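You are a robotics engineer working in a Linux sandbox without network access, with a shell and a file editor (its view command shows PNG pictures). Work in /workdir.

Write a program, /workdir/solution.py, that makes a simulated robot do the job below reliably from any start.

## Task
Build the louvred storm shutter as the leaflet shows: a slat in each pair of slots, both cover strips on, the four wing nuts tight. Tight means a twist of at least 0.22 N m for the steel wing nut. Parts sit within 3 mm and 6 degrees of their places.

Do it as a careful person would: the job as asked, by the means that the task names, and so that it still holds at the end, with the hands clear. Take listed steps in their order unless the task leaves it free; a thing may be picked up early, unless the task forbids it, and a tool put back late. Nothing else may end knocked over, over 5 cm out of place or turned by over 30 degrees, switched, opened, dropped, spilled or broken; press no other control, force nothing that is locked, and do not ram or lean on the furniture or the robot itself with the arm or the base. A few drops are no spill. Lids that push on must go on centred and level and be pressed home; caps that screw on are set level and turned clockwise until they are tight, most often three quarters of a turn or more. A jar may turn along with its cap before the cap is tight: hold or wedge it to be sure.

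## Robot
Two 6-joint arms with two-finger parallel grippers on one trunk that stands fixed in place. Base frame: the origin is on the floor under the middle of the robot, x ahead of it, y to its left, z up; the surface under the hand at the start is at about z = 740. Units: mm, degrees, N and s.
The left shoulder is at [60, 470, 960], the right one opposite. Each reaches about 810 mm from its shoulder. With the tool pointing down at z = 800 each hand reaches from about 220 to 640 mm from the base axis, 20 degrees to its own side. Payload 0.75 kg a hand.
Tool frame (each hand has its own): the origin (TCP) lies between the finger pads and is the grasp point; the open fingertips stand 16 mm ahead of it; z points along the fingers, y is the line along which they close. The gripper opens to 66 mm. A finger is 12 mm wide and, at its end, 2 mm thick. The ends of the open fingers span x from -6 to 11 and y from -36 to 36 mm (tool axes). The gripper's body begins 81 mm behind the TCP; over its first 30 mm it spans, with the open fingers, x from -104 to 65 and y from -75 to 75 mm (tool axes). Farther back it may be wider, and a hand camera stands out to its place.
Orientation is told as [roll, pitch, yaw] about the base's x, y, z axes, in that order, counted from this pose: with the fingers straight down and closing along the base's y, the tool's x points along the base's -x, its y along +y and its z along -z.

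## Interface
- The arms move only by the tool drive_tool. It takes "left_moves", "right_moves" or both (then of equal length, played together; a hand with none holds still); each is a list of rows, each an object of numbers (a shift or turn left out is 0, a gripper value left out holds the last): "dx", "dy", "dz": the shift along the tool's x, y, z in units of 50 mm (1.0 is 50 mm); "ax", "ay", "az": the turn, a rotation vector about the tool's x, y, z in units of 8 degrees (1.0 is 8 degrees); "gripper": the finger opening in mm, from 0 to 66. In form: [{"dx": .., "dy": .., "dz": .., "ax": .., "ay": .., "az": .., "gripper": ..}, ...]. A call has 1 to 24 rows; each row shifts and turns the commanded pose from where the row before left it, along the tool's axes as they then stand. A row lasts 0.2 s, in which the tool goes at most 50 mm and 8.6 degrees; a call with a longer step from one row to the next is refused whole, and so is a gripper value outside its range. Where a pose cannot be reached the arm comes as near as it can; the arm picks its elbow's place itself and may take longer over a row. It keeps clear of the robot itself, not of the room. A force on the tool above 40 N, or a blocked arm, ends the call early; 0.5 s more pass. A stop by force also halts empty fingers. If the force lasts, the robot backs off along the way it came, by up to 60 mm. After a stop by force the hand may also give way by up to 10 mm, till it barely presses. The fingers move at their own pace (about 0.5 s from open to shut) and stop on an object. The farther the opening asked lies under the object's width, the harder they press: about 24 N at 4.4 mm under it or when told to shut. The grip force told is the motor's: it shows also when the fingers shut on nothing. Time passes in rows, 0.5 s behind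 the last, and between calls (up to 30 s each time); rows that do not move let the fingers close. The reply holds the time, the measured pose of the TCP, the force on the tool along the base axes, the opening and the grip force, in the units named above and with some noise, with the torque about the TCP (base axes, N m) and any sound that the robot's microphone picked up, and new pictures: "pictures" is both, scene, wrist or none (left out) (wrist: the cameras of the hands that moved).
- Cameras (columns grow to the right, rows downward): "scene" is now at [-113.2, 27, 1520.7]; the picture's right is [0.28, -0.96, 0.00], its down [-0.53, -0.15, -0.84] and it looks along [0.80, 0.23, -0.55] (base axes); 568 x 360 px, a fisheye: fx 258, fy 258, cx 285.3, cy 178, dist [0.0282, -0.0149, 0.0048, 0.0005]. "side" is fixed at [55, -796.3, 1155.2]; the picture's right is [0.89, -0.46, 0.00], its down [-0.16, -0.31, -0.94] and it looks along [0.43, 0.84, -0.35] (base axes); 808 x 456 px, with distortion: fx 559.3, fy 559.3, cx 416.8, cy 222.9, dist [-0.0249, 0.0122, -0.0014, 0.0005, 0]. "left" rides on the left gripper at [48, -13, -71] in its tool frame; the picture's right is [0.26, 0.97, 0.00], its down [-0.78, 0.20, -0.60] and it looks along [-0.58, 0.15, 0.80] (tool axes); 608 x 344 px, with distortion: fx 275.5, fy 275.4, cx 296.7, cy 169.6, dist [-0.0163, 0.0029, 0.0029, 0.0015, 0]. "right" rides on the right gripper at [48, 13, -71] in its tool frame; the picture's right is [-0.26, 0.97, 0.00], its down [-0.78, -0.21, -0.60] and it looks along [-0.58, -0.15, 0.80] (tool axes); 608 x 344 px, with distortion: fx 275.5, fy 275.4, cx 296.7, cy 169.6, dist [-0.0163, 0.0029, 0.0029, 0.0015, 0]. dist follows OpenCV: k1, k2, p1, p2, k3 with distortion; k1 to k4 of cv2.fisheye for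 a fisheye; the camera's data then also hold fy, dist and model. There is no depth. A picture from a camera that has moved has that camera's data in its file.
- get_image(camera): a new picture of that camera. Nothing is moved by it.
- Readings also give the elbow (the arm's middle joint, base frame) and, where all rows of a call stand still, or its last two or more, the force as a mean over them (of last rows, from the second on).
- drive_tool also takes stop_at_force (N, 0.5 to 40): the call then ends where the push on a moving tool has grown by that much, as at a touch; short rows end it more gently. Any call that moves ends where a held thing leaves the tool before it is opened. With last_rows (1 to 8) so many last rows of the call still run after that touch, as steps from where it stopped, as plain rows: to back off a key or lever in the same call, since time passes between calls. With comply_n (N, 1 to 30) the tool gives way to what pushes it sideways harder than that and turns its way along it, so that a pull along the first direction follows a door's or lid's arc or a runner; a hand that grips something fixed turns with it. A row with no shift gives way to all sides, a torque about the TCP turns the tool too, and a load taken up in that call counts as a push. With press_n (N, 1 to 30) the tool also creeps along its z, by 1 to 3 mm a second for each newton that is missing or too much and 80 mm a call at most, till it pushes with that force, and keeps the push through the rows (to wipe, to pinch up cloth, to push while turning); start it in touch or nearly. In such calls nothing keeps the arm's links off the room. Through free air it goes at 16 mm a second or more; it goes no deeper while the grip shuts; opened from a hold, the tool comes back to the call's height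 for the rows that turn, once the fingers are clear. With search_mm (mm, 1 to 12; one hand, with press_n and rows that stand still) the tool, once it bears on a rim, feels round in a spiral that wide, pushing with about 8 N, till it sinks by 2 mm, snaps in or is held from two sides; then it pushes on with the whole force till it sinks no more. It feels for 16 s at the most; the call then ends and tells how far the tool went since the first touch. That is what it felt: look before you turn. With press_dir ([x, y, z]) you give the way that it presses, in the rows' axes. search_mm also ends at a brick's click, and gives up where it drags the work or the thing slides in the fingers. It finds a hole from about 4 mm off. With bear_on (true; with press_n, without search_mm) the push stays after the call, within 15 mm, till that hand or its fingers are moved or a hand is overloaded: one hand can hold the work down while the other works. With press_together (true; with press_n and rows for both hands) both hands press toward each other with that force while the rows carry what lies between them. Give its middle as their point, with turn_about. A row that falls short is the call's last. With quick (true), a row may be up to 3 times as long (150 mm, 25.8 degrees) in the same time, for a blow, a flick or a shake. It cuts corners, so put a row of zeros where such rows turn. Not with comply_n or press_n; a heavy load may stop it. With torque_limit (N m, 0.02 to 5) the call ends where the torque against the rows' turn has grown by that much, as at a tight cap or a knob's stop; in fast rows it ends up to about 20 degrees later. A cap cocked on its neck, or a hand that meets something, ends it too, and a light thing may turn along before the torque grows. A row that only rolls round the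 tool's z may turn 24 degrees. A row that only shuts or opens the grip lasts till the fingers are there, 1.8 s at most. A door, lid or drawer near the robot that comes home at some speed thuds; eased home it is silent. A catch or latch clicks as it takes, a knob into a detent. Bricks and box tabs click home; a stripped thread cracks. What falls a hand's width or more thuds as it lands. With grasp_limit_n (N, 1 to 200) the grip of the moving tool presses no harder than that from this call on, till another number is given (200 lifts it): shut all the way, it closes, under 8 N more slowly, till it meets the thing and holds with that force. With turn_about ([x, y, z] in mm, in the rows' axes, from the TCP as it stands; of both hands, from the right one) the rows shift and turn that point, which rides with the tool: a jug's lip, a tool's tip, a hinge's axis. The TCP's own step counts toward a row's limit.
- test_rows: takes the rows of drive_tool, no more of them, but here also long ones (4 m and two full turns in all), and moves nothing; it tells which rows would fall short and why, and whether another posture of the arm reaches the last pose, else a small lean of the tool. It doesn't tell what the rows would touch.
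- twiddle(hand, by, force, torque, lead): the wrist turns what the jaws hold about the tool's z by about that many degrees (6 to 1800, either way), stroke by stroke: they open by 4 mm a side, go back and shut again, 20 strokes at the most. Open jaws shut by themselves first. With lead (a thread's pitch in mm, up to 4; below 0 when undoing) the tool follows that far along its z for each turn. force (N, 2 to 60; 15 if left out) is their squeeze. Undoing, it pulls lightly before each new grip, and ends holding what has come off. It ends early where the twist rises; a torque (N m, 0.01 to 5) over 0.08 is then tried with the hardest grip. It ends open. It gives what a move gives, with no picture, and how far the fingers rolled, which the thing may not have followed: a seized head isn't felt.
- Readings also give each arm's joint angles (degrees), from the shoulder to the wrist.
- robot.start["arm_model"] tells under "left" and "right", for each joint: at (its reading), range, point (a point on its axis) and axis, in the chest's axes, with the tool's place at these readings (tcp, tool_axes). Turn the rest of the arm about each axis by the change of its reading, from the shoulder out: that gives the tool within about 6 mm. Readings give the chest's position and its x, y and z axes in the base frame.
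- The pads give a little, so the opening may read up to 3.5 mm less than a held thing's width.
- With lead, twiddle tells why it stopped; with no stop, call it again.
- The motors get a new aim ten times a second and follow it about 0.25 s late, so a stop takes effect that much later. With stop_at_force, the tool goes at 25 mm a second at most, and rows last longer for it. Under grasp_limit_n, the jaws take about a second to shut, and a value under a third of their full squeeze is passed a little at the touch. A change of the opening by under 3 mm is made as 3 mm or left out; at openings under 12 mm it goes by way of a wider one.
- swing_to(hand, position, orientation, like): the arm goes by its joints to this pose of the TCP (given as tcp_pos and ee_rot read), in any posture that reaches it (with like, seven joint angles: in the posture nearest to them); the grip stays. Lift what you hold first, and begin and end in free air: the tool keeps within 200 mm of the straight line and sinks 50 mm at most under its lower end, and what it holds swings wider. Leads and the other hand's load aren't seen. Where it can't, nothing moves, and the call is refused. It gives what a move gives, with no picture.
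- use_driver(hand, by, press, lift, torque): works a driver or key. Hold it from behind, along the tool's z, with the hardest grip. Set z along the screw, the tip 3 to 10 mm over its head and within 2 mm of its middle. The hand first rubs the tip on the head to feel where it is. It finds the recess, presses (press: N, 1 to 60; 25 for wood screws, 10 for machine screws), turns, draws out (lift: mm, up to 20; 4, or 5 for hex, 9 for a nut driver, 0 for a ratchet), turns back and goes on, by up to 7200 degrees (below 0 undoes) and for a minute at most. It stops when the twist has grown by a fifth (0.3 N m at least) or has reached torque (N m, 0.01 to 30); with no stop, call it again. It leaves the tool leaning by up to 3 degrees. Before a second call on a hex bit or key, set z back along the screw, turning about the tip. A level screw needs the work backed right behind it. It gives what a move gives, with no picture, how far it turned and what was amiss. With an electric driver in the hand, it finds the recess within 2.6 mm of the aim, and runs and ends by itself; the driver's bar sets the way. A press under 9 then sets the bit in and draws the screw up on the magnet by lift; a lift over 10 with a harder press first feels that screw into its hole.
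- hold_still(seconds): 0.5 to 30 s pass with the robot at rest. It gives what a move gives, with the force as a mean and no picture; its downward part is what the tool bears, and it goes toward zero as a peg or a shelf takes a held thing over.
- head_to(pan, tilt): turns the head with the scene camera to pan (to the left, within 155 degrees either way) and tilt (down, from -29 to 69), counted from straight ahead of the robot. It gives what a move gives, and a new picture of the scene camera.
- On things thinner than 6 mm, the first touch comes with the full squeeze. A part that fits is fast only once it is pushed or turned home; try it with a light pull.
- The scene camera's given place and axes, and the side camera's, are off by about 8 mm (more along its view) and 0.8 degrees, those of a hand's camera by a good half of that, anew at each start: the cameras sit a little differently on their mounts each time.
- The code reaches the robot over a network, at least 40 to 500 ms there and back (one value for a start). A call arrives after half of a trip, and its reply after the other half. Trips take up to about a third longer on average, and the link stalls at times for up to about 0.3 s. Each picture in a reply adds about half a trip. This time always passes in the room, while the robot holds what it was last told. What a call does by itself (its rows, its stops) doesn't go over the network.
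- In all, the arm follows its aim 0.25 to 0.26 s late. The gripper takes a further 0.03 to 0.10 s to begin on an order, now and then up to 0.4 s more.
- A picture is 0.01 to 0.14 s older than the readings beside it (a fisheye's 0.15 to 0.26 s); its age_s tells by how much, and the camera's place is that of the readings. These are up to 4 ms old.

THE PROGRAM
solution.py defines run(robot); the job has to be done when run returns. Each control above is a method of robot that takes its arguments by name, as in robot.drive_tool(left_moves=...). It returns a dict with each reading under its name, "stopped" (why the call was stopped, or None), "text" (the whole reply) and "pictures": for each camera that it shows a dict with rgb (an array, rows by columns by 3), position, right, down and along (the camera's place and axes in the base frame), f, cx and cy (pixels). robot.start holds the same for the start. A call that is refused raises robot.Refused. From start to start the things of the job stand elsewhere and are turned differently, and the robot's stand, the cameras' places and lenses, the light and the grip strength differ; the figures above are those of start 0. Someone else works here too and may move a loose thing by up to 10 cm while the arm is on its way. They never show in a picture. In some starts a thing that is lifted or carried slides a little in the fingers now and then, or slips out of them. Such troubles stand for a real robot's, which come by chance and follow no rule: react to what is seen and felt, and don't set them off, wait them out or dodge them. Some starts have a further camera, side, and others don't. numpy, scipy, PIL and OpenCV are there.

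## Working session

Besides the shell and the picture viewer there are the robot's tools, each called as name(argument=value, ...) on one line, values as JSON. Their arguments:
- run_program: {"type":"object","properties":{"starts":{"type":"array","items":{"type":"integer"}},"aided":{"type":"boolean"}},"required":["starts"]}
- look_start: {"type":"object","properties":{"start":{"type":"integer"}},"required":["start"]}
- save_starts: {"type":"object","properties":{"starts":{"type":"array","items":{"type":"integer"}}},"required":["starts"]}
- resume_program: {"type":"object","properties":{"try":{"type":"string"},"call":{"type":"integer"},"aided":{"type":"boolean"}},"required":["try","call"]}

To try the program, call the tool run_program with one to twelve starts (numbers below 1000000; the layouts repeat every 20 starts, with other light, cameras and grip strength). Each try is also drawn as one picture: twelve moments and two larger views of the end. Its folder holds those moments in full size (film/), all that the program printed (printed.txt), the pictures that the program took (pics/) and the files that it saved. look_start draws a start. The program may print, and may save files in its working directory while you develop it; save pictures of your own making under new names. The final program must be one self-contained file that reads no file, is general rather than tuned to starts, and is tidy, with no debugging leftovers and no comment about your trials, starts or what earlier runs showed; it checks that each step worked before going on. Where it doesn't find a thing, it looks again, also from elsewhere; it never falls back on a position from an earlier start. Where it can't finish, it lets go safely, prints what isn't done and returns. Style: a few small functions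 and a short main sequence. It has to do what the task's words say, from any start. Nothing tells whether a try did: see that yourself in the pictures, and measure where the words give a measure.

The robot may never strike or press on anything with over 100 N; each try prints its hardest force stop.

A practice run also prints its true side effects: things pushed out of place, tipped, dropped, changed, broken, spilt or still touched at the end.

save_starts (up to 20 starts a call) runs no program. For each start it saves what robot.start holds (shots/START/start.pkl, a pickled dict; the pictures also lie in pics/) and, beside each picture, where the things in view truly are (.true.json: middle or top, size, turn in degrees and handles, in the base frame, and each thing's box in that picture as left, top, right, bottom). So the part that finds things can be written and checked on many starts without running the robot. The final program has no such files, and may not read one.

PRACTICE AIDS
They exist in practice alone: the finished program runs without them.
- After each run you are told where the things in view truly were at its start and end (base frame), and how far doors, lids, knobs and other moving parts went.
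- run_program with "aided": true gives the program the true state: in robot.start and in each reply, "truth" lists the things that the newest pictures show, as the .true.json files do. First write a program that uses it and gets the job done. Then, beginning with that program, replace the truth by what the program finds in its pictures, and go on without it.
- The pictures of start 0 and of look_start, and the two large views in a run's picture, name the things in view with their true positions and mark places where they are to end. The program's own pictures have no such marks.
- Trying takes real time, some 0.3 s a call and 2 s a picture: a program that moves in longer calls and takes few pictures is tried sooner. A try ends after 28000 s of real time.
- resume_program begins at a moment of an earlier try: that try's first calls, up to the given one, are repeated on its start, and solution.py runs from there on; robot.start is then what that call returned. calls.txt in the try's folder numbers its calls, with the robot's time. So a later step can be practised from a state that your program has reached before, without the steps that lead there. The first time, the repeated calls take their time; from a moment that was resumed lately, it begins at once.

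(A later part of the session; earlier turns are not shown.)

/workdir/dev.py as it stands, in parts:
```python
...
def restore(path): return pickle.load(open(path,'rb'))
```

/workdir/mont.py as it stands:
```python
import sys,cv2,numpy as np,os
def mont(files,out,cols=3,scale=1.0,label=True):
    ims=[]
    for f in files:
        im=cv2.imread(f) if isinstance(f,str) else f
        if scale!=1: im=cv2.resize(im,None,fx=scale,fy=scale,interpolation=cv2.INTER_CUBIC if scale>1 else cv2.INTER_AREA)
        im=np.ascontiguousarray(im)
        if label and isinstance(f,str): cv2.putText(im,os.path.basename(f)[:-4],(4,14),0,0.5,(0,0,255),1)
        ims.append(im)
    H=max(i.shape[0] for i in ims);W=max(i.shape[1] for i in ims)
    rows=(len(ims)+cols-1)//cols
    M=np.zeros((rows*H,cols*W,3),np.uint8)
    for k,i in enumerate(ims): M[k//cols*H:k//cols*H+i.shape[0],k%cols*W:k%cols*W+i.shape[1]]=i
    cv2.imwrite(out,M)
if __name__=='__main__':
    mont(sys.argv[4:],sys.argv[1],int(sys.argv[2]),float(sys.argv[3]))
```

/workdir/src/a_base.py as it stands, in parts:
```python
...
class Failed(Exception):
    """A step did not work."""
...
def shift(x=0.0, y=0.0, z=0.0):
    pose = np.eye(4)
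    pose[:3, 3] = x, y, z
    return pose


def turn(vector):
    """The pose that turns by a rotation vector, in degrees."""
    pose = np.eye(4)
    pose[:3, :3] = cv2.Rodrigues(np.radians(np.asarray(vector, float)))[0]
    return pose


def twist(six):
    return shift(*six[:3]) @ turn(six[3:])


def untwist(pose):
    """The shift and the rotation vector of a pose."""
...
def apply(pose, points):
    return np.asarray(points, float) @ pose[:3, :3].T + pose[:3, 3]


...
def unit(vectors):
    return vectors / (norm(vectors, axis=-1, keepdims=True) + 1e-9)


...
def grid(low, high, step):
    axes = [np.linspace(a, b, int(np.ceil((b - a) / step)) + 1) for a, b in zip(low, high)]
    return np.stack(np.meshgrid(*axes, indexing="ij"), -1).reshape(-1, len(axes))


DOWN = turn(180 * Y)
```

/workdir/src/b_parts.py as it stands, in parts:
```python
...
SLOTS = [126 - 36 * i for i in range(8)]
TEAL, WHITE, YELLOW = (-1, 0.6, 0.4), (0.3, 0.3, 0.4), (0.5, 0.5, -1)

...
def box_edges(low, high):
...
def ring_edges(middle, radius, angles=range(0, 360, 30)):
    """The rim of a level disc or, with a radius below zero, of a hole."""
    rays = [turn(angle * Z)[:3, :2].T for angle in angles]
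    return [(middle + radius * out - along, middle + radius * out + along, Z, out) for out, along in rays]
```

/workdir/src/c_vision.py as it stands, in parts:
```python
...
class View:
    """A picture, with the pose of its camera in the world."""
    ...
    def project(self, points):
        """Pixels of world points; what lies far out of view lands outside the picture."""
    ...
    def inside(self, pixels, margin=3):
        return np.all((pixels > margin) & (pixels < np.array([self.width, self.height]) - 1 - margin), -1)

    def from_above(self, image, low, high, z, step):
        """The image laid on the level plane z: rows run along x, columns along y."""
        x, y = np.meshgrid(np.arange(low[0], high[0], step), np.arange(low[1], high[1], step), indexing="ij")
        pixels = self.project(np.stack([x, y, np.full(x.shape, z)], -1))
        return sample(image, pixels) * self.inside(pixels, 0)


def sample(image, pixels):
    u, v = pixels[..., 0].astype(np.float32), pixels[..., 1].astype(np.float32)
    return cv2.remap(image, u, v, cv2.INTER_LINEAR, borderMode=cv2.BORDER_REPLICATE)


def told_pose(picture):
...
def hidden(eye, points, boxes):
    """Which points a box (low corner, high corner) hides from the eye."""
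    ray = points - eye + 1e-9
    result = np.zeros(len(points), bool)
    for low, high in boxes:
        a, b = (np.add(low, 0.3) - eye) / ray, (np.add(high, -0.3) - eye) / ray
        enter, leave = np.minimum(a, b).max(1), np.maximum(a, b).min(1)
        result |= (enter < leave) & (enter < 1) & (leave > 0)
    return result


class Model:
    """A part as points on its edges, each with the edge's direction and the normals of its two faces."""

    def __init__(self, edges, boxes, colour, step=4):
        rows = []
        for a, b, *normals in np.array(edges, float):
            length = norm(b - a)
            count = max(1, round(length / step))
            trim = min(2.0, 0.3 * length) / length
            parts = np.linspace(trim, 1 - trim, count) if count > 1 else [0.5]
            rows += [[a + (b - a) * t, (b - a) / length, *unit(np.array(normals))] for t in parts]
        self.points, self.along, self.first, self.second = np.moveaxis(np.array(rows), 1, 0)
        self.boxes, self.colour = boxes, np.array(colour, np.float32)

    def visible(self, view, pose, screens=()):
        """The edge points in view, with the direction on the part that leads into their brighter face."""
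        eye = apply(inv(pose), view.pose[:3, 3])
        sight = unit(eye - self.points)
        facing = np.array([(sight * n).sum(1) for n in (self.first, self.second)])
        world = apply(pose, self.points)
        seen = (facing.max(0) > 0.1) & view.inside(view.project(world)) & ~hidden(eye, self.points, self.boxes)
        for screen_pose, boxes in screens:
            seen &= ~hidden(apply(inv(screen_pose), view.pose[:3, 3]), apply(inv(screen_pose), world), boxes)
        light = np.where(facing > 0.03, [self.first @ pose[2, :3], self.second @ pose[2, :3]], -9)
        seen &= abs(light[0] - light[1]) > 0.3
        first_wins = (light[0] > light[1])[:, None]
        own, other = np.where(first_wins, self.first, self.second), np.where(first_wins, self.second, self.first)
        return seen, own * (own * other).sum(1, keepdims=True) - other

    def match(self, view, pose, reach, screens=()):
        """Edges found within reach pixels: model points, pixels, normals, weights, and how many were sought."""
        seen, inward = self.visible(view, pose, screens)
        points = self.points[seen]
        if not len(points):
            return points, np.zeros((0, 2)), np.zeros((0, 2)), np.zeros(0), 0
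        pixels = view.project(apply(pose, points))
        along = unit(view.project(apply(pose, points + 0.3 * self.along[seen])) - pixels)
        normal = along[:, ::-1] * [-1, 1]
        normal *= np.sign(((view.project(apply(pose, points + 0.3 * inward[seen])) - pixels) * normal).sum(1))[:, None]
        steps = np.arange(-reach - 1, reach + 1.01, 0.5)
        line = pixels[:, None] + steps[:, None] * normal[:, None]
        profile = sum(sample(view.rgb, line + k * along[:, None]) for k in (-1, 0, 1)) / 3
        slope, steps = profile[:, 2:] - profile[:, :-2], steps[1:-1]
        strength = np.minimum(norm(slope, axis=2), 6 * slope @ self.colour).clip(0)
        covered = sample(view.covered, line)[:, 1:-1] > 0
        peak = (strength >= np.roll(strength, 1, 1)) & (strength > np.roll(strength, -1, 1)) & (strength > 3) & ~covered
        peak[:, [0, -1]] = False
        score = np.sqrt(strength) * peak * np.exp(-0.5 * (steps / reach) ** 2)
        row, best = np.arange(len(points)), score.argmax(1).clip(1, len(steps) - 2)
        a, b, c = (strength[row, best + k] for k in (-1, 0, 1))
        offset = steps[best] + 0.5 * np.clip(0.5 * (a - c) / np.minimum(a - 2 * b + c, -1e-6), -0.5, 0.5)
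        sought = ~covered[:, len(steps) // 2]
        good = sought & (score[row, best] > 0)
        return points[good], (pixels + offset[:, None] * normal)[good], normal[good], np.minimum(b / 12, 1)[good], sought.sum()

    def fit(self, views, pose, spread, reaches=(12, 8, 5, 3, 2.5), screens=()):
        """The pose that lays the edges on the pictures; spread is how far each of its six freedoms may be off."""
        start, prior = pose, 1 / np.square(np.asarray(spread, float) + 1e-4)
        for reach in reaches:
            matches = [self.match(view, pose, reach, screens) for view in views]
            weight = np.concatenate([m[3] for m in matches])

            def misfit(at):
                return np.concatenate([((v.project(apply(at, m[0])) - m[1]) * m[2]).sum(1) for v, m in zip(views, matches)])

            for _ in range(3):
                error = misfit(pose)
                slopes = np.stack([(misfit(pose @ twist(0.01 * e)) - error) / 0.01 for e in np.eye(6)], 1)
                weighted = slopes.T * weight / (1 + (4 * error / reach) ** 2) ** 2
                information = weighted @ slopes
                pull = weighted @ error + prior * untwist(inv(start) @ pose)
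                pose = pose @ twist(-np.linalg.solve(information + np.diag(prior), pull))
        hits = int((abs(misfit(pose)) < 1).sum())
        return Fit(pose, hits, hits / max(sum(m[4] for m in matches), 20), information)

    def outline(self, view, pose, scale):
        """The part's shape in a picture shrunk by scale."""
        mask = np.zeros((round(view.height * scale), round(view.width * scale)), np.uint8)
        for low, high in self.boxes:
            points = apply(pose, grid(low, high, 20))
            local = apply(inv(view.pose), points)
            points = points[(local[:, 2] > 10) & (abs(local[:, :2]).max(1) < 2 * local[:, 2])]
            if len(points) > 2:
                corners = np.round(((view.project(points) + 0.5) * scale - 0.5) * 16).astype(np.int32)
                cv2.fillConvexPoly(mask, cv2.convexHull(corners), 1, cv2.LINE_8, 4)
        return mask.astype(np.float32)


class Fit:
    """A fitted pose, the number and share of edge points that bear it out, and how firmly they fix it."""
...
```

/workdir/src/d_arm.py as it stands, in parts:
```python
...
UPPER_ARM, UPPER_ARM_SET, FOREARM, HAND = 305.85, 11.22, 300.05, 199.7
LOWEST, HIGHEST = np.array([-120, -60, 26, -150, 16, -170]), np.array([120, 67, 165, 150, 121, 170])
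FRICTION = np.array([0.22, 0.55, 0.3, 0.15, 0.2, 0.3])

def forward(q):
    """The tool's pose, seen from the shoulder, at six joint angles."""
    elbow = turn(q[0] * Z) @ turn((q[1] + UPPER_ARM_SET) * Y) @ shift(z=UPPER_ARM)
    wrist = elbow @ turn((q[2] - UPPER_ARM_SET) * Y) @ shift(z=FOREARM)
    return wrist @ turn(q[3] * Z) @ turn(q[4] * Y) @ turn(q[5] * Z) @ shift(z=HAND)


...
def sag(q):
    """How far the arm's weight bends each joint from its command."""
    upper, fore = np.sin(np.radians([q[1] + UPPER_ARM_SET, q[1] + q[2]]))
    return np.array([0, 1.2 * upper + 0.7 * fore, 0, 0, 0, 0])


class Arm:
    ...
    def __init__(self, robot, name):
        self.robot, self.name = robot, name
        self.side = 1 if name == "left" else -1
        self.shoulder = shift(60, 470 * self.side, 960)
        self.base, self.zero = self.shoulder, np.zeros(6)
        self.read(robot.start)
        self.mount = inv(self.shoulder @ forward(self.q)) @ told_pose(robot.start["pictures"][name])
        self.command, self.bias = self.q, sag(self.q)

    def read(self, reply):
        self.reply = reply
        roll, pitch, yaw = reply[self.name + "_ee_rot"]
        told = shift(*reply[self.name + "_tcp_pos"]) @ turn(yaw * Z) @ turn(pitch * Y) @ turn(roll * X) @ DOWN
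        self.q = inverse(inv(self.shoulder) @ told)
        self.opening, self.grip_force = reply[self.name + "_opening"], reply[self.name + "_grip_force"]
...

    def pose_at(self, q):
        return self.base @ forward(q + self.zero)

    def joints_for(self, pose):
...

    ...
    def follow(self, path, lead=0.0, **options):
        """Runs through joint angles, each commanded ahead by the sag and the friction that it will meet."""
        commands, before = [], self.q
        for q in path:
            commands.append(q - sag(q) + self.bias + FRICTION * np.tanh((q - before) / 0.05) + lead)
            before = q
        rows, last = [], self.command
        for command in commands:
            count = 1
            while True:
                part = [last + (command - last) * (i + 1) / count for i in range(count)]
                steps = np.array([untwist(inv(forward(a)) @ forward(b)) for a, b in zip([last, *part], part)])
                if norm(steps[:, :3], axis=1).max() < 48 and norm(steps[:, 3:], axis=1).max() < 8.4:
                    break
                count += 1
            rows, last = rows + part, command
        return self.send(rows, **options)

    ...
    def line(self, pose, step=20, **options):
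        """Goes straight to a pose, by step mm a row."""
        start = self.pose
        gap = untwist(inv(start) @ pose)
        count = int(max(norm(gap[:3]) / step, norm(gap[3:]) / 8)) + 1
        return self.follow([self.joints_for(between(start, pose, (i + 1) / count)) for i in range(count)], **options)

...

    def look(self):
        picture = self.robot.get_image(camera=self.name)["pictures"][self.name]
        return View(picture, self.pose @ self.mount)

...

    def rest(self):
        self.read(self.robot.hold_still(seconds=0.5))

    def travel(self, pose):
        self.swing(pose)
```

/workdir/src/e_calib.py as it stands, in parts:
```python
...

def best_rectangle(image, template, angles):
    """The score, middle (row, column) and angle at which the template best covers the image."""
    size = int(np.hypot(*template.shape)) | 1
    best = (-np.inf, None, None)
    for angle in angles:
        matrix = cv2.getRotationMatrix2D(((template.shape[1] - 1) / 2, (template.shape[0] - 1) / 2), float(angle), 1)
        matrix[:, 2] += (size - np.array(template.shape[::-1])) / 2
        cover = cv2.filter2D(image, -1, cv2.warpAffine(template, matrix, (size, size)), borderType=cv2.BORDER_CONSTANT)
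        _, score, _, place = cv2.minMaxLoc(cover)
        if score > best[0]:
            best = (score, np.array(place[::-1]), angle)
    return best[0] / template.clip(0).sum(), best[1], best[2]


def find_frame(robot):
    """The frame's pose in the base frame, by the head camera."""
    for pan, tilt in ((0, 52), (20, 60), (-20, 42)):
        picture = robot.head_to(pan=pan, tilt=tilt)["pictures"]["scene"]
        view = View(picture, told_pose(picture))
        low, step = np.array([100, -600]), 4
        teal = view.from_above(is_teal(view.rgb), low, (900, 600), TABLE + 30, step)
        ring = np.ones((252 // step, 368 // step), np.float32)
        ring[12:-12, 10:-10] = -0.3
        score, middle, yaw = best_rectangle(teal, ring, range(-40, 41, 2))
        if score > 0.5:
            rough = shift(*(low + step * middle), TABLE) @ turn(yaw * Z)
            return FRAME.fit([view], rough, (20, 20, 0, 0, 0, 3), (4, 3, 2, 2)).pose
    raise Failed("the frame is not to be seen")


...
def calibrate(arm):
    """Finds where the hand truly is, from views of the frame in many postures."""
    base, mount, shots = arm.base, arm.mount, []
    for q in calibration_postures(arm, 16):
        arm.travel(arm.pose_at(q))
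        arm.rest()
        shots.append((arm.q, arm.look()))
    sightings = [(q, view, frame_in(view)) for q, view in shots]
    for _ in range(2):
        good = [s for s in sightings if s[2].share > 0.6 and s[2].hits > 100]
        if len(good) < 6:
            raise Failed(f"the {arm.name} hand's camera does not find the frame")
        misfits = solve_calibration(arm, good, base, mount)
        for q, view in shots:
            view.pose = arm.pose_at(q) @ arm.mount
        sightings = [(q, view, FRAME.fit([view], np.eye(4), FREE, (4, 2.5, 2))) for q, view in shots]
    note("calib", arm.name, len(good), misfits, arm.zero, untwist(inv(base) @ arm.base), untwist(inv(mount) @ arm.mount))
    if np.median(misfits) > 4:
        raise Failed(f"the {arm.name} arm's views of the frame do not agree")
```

View /workdir/v/a.png

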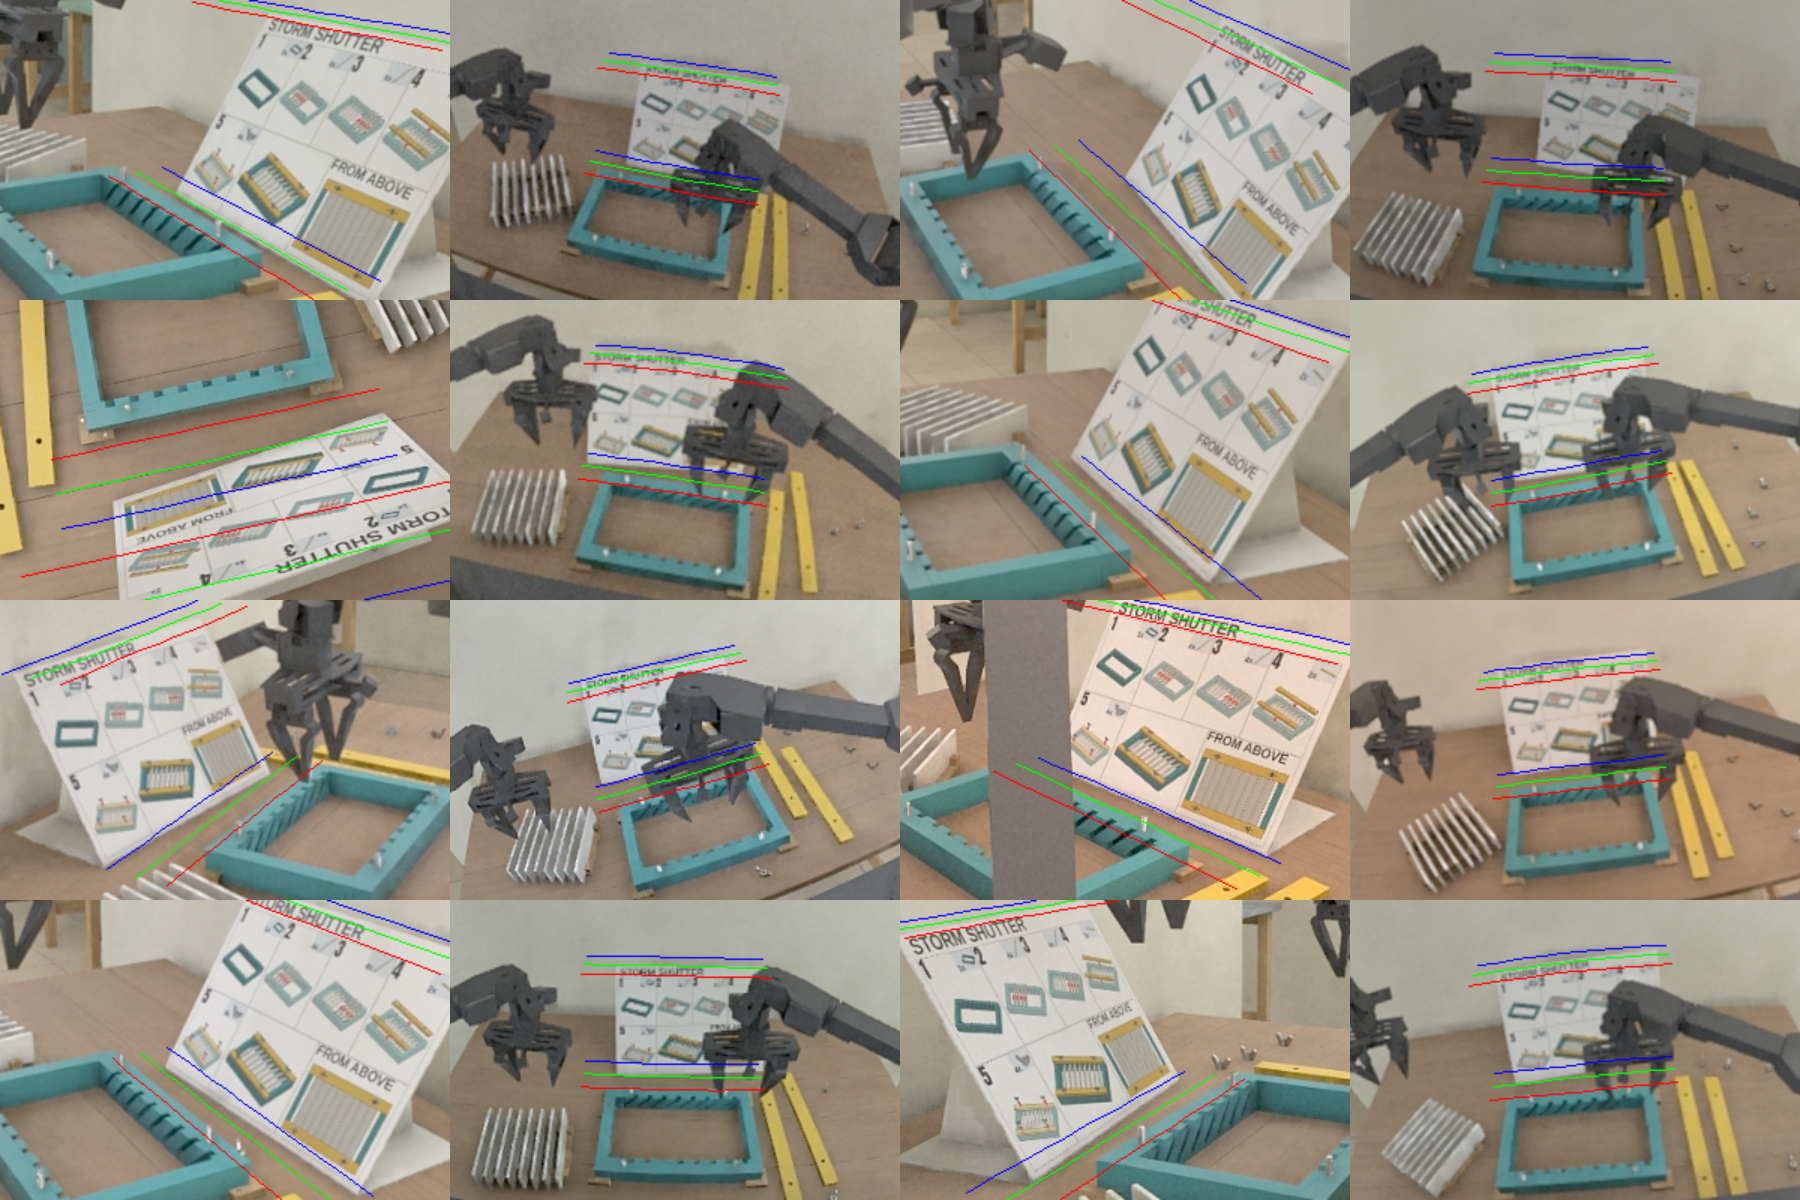

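```bash
cd /workdir; export OMP_NUM_THREADS=1 OPENBLAS_NUM_THREADS=1; cp -r src src_v0; python - <<'EOF'
import re
s=open('src/c_vision.py').read()
a=s.index('class Model:'); b=s.index('    def outline')
s=s[:a]+'''class Model:
    """A part as points on its edges, each with the edge's direction and the normals of its two faces."""

    def __init__(self, edges, boxes, colour, step=4):
        rows = []
        for a, b, *normals in np.array(edges, float):
            length = norm(b - a)
            count = max(1, round(length / step))
            trim = min(2.0, 0.3 * length) / length
            parts = np.linspace(trim, 1 - trim, count) if count > 1 else [0.5]
            rows += [[a + (b - a) * t, (b - a) / length, *unit(np.array(normals))] for t in parts]
        self.points, self.along, self.first, self.second = np.moveaxis(np.array(rows), 1, 0)
        self.crosswise = abs(self.along[:, 0]) < 0.7
        self.boxes, self.colour = boxes, np.array(colour, np.float32)

    def visible(self, view, pose, screens=()):
        """The edge points in view, with the direction on the part that leads into their brighter face."""
        eye = apply(inv(pose), view.pose[:3, 3])
        sight = unit(eye - self.points)
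        facing = np.array([(sight * n).sum(1) for n in (self.first, self.second)])
        world = apply(pose, self.points)
        seen = (facing.max(0) > 0.1) & view.inside(view.project(world))
        for screen_pose, boxes in [(pose, self.boxes), *screens]:
            seen[seen] = ~hidden(apply(inv(screen_pose), view.pose[:3, 3]), apply(inv(screen_pose), world[seen]), boxes)
        light = np.where(facing > 0.03, [self.first @ pose[2, :3], self.second @ pose[2, :3]], -9)
        seen &= abs(light[0] - light[1]) > 0.3
        first_wins = (light[0] > light[1])[:, None]
        own, other = np.where(first_wins, self.first, self.second), np.where(first_wins, self.second, self.first)
        return seen, own * (own * other).sum(1, keepdims=True) - other

    def match(self, view, pose, reach, screens=()):
        """For each edge point in view: its index, and the pixel, normal and weight of an edge within reach pixels."""
        seen, inward = self.visible(view, pose, screens)
        points = self.points[seen]
        if not len(points):
            return np.zeros(0, int), np.zeros((0, 2)), np.zeros((0, 2)), np.zeros(0)
        pixels = view.project(apply(pose, points))
        along = unit(view.project(apply(pose, points + 0.3 * self.along[seen])) - pixels)
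        normal = along[:, ::-1] * [-1, 1]
        normal *= np.sign(((view.project(apply(pose, points + 0.3 * inward[seen])) - pixels) * normal).sum(1))[:, None]
        steps = np.arange(-reach - 1, reach + 1.01, 0.5)
        line = pixels[:, None] + steps[:, None] * normal[:, None]
        profile = sum(sample(view.rgb, line + k * along[:, None]) for k in (-1, 0, 1)) / 3
        slope, steps = profile[:, 2:] - profile[:, :-2], steps[1:-1]
        strength = np.minimum(norm(slope, axis=2), 6 * slope @ self.colour).clip(0)
        covered = sample(view.covered, line)[:, 1:-1] > 0
        peak = (strength >= np.roll(strength, 1, 1)) & (strength > np.roll(strength, -1, 1)) & (strength > 3) & ~covered
        peak[:, [0, -1]] = False
        score = np.sqrt(strength) * peak * np.exp(-0.5 * (steps / reach) ** 2)
        row, best = np.arange(len(points)), score.argmax(1).clip(1, len(steps) - 2)
        a, b, c = (strength[row, best + k] for k in (-1, 0, 1))
        offset = steps[best] + 0.5 * np.clip(0.5 * (a - c) / np.minimum(a - 2 * b + c, -1e-6), -0.5, 0.5)
        weight, free = np.minimum(b / 12, 1) * (score[row, best] > 0), ~covered[:, len(steps) // 2]
        return np.flatnonzero(seen)[free], (pixels + offset[:, None] * normal)[free], normal[free], weight[free]

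    def fit(self, views, pose, spread, reaches=(12, 8, 5, 3, 2.5), screens=(), about=np.eye(4), nudge=np.zeros(6)):
        """The pose that lays the edges on the pictures; spread is how far each freedom of the frame about may be off."""
        prior, moved = 1 / np.square(np.asarray(spread, float) + 1e-4), twist(nudge)
        start, back = pose @ about, inv(about)
        for reach in reaches:
            matches = [self.match(view, start @ moved @ back, reach, screens) for view in views]
            index, weight = (np.concatenate([m[k] for m in matches]) for k in (0, 3))

            def misfit(by):
                points = apply(start @ by @ back, self.points)
                return np.concatenate([((v.project(points[m[0]]) - m[1]) * m[2]).sum(1) for v, m in zip(views, matches)])

            error = misfit(moved)
            slopes = np.stack([(misfit(moved @ twist(0.01 * e)) - error) / 0.01 for e in np.eye(6)], 1)
            for _ in range(3):
                weighted = slopes.T * weight / (1 + (4 * error / reach) ** 2) ** 2
                information = weighted @ slopes
                pull = weighted @ error + prior * untwist(moved)
                moved = moved @ twist(-np.linalg.solve(information + np.diag(prior), pull))
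                error = misfit(moved)
        hit, crosswise = (abs(error) < 1.2) & (weight > 0), self.crosswise[index]
        share = min(hit[group].sum() / max(group.sum(), 10) for group in (crosswise, ~crosswise))
        return Fit(start @ moved @ back, hit.sum(), share, information)

    def search(self, views, pose, spread, tries=12, **options):
        """The best of fits that begin here and there within the spread."""
        nudges = np.random.default_rng(0).normal(size=(tries, 6)) * spread
        best = self.fit(views, pose, spread, **options)
        for nudge in nudges:
            if best.share > 0.8:
                break
            best = max(best, self.fit(views, pose, spread, nudge=nudge, **options), key=lambda fit: fit.hits * fit.share)
        return best

'''+s[b:]
s=s.replace('''    result = np.zeros(len(points), bool)
    for low, high in boxes:
        a, b = (np.add(low, 0.3) - eye) / ray, (np.add(high, -0.3) - eye) / ray
        enter, leave = np.minimum(a, b).max(1), np.maximum(a, b).min(1)
        result |= (enter < leave) & (enter < 1) & (leave > 0)
    return result
''','''    low, high = np.moveaxis(np.array(boxes, float), 1, 0)[:, :, None]
    a, b = (low + 0.3 - eye) / ray, (high - 0.3 - eye) / ray
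    enter, leave = np.minimum(a, b).max(2), np.maximum(a, b).min(2)
    return ((enter < leave) & (enter < 1) & (enter > 0)).any(0)
''')
s=s.replace('''        return sample(image, pixels) * self.inside(pixels, 0)
''','''        return sample(image, pixels) * self.inside(pixels, 0)

    def against_table(self):
        """How much bluer and how much brighter than the brown table each pixel is, as logarithms."""
        red, green, blue = np.moveaxis(np.log(self.rgb + 5), 2, 0)
        brown = (self.covered == 0) & (blue < red - 0.2) & (green < red - 0.15)
        return [image - (np.median(image[brown]) if brown.any() else 0) for image in (blue - red, green)]
''')
s+='''

def best_places(image, template, angles):
    """The peaks (score, row and column, angle) at which the template covers the image, the best first."""
    size, best, turned = int(np.hypot(*template.shape)) | 1, np.full(image.shape, -1e9), np.zeros(image.shape)
    for angle in angles:
        matrix = cv2.getRotationMatrix2D(((template.shape[1] - 1) / 2, (template.shape[0] - 1) / 2), float(angle), 1)
        matrix[:, 2] += (size - np.array(template.shape[::-1])) / 2
        cover = cv2.filter2D(image, -1, cv2.warpAffine(template, matrix, (size, size)), borderType=cv2.BORDER_CONSTANT)
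        turned[cover > best] = angle
        best = np.maximum(best, cover)
    peaks = np.argwhere(best >= cv2.dilate(best, np.ones((13, 13))))
    found = [(best[tuple(p)] / template.clip(0).sum(), p, turned[tuple(p)]) for p in peaks]
    return sorted(found, key=lambda peak: -peak[0])
'''
open('src/c_vision.py','w').write(s)

s=open('src/e_calib.py').read()
a=s.index('def best_rectangle'); b=s.index('def find_frame')
s=s[:a]+s[b:]
s=s.replace('best_rectangle(teal, ring, range(-40, 41, 2))','best_places(teal, ring, range(-40, 41, 2))[0]')
s=s.replace('''        arm.rest()
        shots''','''        shots''')
open('src/e_calib.py','w').write(s)

s=open('src/a_base.py').read()
s=s.replace('''DOWN = turn''','''def cloud(boxes, step=16):
    return np.concatenate([grid(low, high, step) for low, high in boxes])


def gap(points, things):
    """The least distance from points to things, each a pose and its boxes (low corner, high corner)."""
    least = np.inf
    for pose, boxes in things:
        local = apply(inv(pose), points)
        for low, high in boxes:
            least = min(least, np.square(np.maximum(low - local, local - high).clip(0)).sum(1).min())
    return np.sqrt(least)


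DOWN = turn''')
open('src/a_base.py','w').write(s)

s=open('src/d_arm.py').read()
s=s.replace('LOWEST, HIGHEST = np.array([-120, -60, 26, -150, 16, -170]), np.array([120, 67, 165, 150, 121, 170])',
 'LOWEST, HIGHEST = np.array([-120, -60, 23, -150, 16, -172]), np.array([120, 69.5, 165, 150, 121, 172])')
s=s.replace('''

def forward(q):''','''HAND_BODY = [((-22, -76, -102), (22, 76, -72)), ((20, -25, -94), (66, 25, -66)),
             ((-110, -24, -155), (-30, 24, -92)), ((-38, -32, -230), (25, 32, -100))]
BODY_POINTS = cloud(HAND_BODY)
FOREARM_BOX = ((-35, -35, -FOREARM), (35, 35, 20))
FINGERTIP = DOWN @ shift(-3.5, 0, -16)
CRUISE = 100


def finger_boxes(opening):
    depths, boxes = (16, 13, 9, 4, -2, -12, -25, -40, -72), []
    for front, back in zip(depths, depths[1:]):
        low, high, thick = (np.interp(-back, (-16, 12, 40, 72), v) for v in ((-1.5, -12, -23, -33), (8.5, 16, 24, 33), (2, 15, 27, 27)))
        boxes += [((low, y, back), (high, y + thick, front)) for y in (opening / 2, -opening / 2 - thick)]
    return boxes


@functools.lru_cache(None)
def finger_points(opening):
    return cloud(finger_boxes(opening))


def forward(q):''',1)
s=s.replace('''        self.command, self.bias = self.q, sag(self.q)
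''','''        self.command, self.bias = self.q, sag(self.q)
        self.rest_posture = np.array([20 * self.side, -25, 105, 0, 95, 0.0])
        self.other, self.load, self.held = None, None, None
''')
a=s.index('    def look(self):')
s=s[:a]+'''    def rest(self):
        self.read(self.robot.hold_still(seconds=0.5))

    def look(self):
        self.rest()
        return View(self.robot.get_image(camera=self.name)["pictures"][self.name], self.pose @ self.mount)

    def forearm(self, q):
        return self.pose_at(q) @ inv(turn(q[3] * Z) @ turn(q[4] * Y) @ turn(q[5] * Z) @ shift(z=HAND))

    def shape(self):
        """The hand and the forearm as they stand."""
        return [(self.pose, HAND_BODY + finger_boxes(self.opening)), (self.forearm(self.q), [FOREARM_BOX])]

    def points(self, pose):
        """Points of the hand, and of what it holds, with the tool at this pose."""
        load = [apply(self.held, self.load.kind.cloud)] if self.load else []
        return apply(pose, np.concatenate([BODY_POINTS, finger_points(round(self.opening)), *load]))

    def tall_things(self):
        stands = [(arm.base, [((-80, -80, -220), (80, 80, 60))]) for arm in (self, self.other)]
        load = [(self.other.pose @ self.other.held, self.other.load.kind.boxes)] if self.other.load else []
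        return [LEAFLET, *stands, *self.other.shape(), *load]

    def is_free(self, q, things):
        """Whether, in this posture, the hand is above all that lies on the table and clear of these things."""
        points = self.points(self.pose_at(q))
        return points[:, 2].min() > CRUISE - 10 and gap(np.r_[points, apply(self.forearm(q), cloud([FOREARM_BOX], 70))], things) > 18

    def raised(self, pose):
        """The posture at, or straight above, this pose in which the hand may travel."""
        rise = max(0, CRUISE - self.points(pose)[:, 2].min())
        return self.joints_for(shift(z=rise) @ pose).clip(LOWEST, HIGHEST)

    def route(self, start, goal):
        """Postures by way of which the hand gets freely from one to the other."""
        things, random = self.tall_things(), np.random.default_rng(0)
        for trial in range(150):
            vias = [start + (goal - start) * part for part in np.sort(random.uniform(0, 1, min(trial, 1 + trial % 2)))]
            vias = [(q + min(1, trial / 30) * random.normal((0, -15, 0, 0, 0, 0), 20) - (0, 6, 0, 0, 0, 0)).clip(LOWEST, HIGHEST) for q in vias]
            legs = [np.linspace(a, b, int(abs(b - a).max() / 3) + 3)[1:] for a, b in zip([start, *vias], [*vias, goal])]
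            if all(self.is_free(q, things) for q in random.permutation(np.concatenate(legs)[:-1])):
                return [*vias, goal]
        raise Failed(f"the {self.name} arm finds no free way")

    def travel(self, pose):
        """Goes up, over and down to a pose; an empty other hand gets out of the way first."""
        if not self.other.load and pose is not None:
            self.other.park()
        start = self.raised(self.pose)
        if abs(start - self.q).max() > 1:
            self.line(self.pose_at(start), 15)
        for q in self.route(start, self.rest_posture if pose is None else self.raised(pose)):
            self.follow([q])
        if pose is not None and self.points(pose)[:, 2].min() < CRUISE:
            self.line(pose, 15)

    def park(self):
        if abs(self.q - self.rest_posture).max() > 5:
            self.travel(None)
'''
s=s.replace('''        for q in path:
            commands''','''        for q in np.clip(path, LOWEST - 2, HIGHEST + 2):
            commands''')
s=s.replace('''        gap = untwist(inv(start) @ pose)
        count = int(max(norm(gap[:3]) / step, norm(gap[3:]) / 8)) + 1''','''        way = untwist(inv(start) @ pose)
        count = int(max(norm(way[:3]) / step, norm(way[3:]) / 8)) + 1''')
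open('src/d_arm.py','w').write(s)
s=open('src/a_base.py').read(); open('src/a_base.py','w').write('import functools\n\n'+s)
s=open('src/b_parts.py').read()
s=s.replace('''TEAL, WHITE, YELLOW = (-1, 0.6, 0.4), (0.3, 0.3, 0.4), (0.5, 0.5, -1)''','''STRIP_TOP, STUD_TOP = 55.3, 63.5
STUDS = [(108, 120), (108, -120), (-108, 120), (-108, -120)]
LEAFLET = (shift(185) @ turn(27 * Y), [((0, -280, 0), (200, 280, 320))])
TEAL, WHITE, YELLOW, STEEL = (-1, 0.6, 0.4), (0.3, 0.3, 0.4), (0.5, 0.5, -1), (-0.5, 0, 1)''')
s+='''

def slat_edges():
    """The slat's edges are rounded, so they show a little inside its box."""
    return box_edges((-98.5, -3, -23.3), (98.5, 3, 23.3))


def strip_edges():
    return box_edges((-184, -18, 0), (184, 18, 12)) + ring_edges(12 * Z + 120 * X, -4.6) + ring_edges(12 * Z - 120 * X, -4.6)


def nut_edges():
    edges = ring_edges(12 * Z, -4.15) + ring_edges(12 * Z, 7.2, [a + b for a in (0, 180) for b in range(30, 151, 15)])
    for s in (1, -1):
        ridge = np.array([(7.5 * s, 0, 13.2), (11 * s, 0, 17.7), (16 * s, 0, 20), (19 * s, 0, 18)])
        edges += [(a + 2 * out, b + 2 * out, np.cross(b - a, s * Y), out) for a, b in zip(ridge, ridge[1:]) for out in (Y, -Y)]
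        edges += [(ridge[-1] - 2 * Y, ridge[-1] + 2 * Y, Z + 0.6 * s * X, s * X)]
    return edges
'''
open('src/b_parts.py','w').write(s)
EOF
cat > t14.py <<'EOF'
import dev,pickle; c=dev.load(); from core import *
from mont import mont
sh=pickle.load(open('runs/010_start4/shots.pkl','rb')); s8,_=pickle.load(open('runs/008_start4/shots.pkl','rb'))
n,(F,L,R)=dev.restore('/workdir/runs/007_start4/calib.pkl')
ims=[]
def over(v,T,w):
    im=(255*(v.lens['rgb'][...,::-1]/255.)**.5).astype(np.uint8).copy()
    for lo,hi in finger_boxes(w)[:14]:
        P=apply(T,grid(lo,hi,1e3)); P=P[apply(inv(v.pose),P)[:,2]>8]
        cv2.polylines(im,[cv2.convexHull(v.project(P).astype(np.int32))],True,(0,255,0),1)
    return im
for v,A,w in((sh[0],L,66),(s8[5],R,32),(s8[6],R,16)): ims.append(over(v,v.pose@inv(A.mount),w))
# platform edge
for v in(sh[9],sh[10],sh[6]):
    im=(255*(v.lens['rgb'][...,::-1]/255.)**.5).astype(np.uint8).copy()
    for x,z,col in((170,830,(0,255,0)),(170,860,(0,0,255)),(150,830,(255,0,0))):
        P=apply(inv(F),np.linspace((x,-700,z),(x,700,z),60)); P=P[apply(inv(v.pose),P)[:,2]>30]
        cv2.polylines(im,[v.project(P).astype(np.int32)],False,col,1)
    ims.append(im)
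print(untwist(F),untwist(L.base),untwist(R.base))
mont(ims,'v/a.png',3)
EOF
python t14.py
```

```text
[405.25  40.07 740.     0.    -0.    -0.45] [-324.63  422.52  219.92   -0.26   -0.06    0.52] [-331.76 -523.68  218.59    0.29    0.03    0.05]
```

View /workdir/v/a.png

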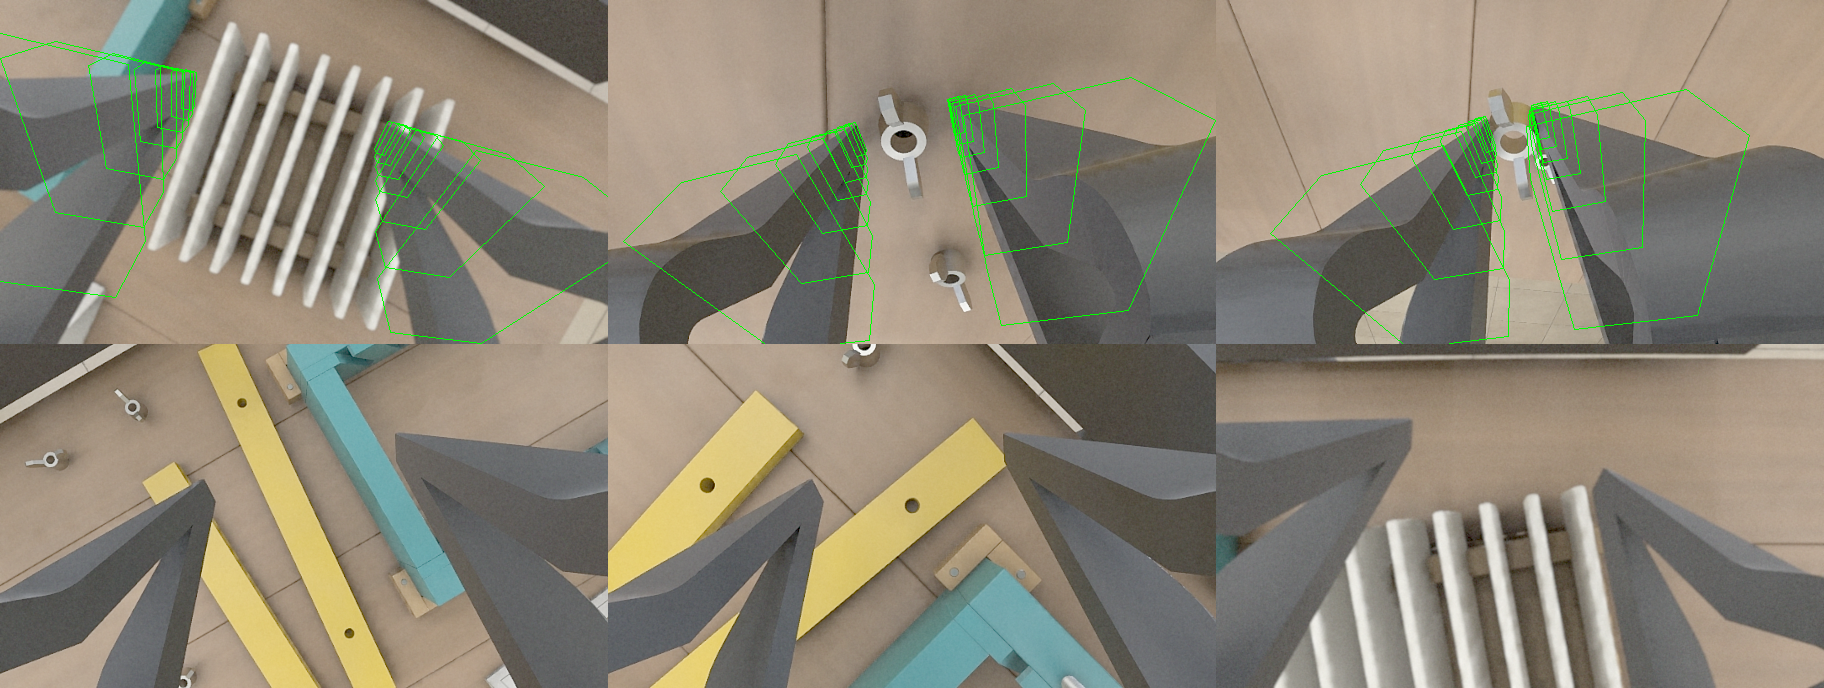

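```bash
cd /workdir; export OMP_NUM_THREADS=1 OPENBLAS_NUM_THREADS=1; cat > t15.py <<'EOF'
import dev,pickle; c=dev.load(); from core import *
sh=pickle.load(open('runs/010_start4/shots.pkl','rb'))
def ray(v,u,w,z):
    r=least_squares(lambda p:v.project(np.array([*p,z]))-[u,w],v.pose[:2,3]); return np.r_[r.x+[390,50]]
for v,black,edge in((sh[9],(50,38),(55,48)),(sh[10],(420,36),(415,42)),(sh[6],(300,13),(300,17)),(sh[0],(500,42),(497,51))):
    print('cam',v.pose[:3,3]+[390,50,0],'table edge',ray(v,*edge,0),'black',[ray(v,*black,z)[0].round() for z in(-100,-40,0,40,90)])
s=pickle.load(open('shots/4/start.pkl','rb')); 
for k in('side','scene'): cv2.imwrite(f'v/{k}.png',(255*(s['pictures'][k]['rgb'][...,::-1]/255.)**.6).astype(np.uint8))
s=pickle.load(open('shots/13/start.pkl','rb')); cv2.imwrite(f'v/s2.png',(255*(s['pictures']['side']['rgb'][...,::-1]/255.)**.6).astype(np.uint8))
from mont import mont
mont(['v/side.png','v/s2.png'],'v/a.png',2)
EOF
python t15.py
```

```text
cam [ 394.62 -199.36  270.97] table edge [ 162.52 -345.1 ] black [np.float64(61.0), np.float64(115.0), np.float64(151.0), np.float64(187.0), np.float64(232.0)]
cam [ 280.66 -189.36  181.82] table edge [ 163.82 -193.24] black [np.float64(91.0), np.float64(132.0), np.float64(159.0), np.float64(185.0), np.float64(219.0)]
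cam [282.75 452.86 209.75] table edge [164.09 452.88] black [np.float64(103.0), np.float64(138.0), np.float64(161.0), np.float64(184.0), np.float64(213.0)]
cam [379.22 410.07 277.16] table edge [172.32 523.15] black [np.float64(85.0), np.float64(131.0), np.float64(163.0), np.float64(194.0), np.float64(233.0)]
```

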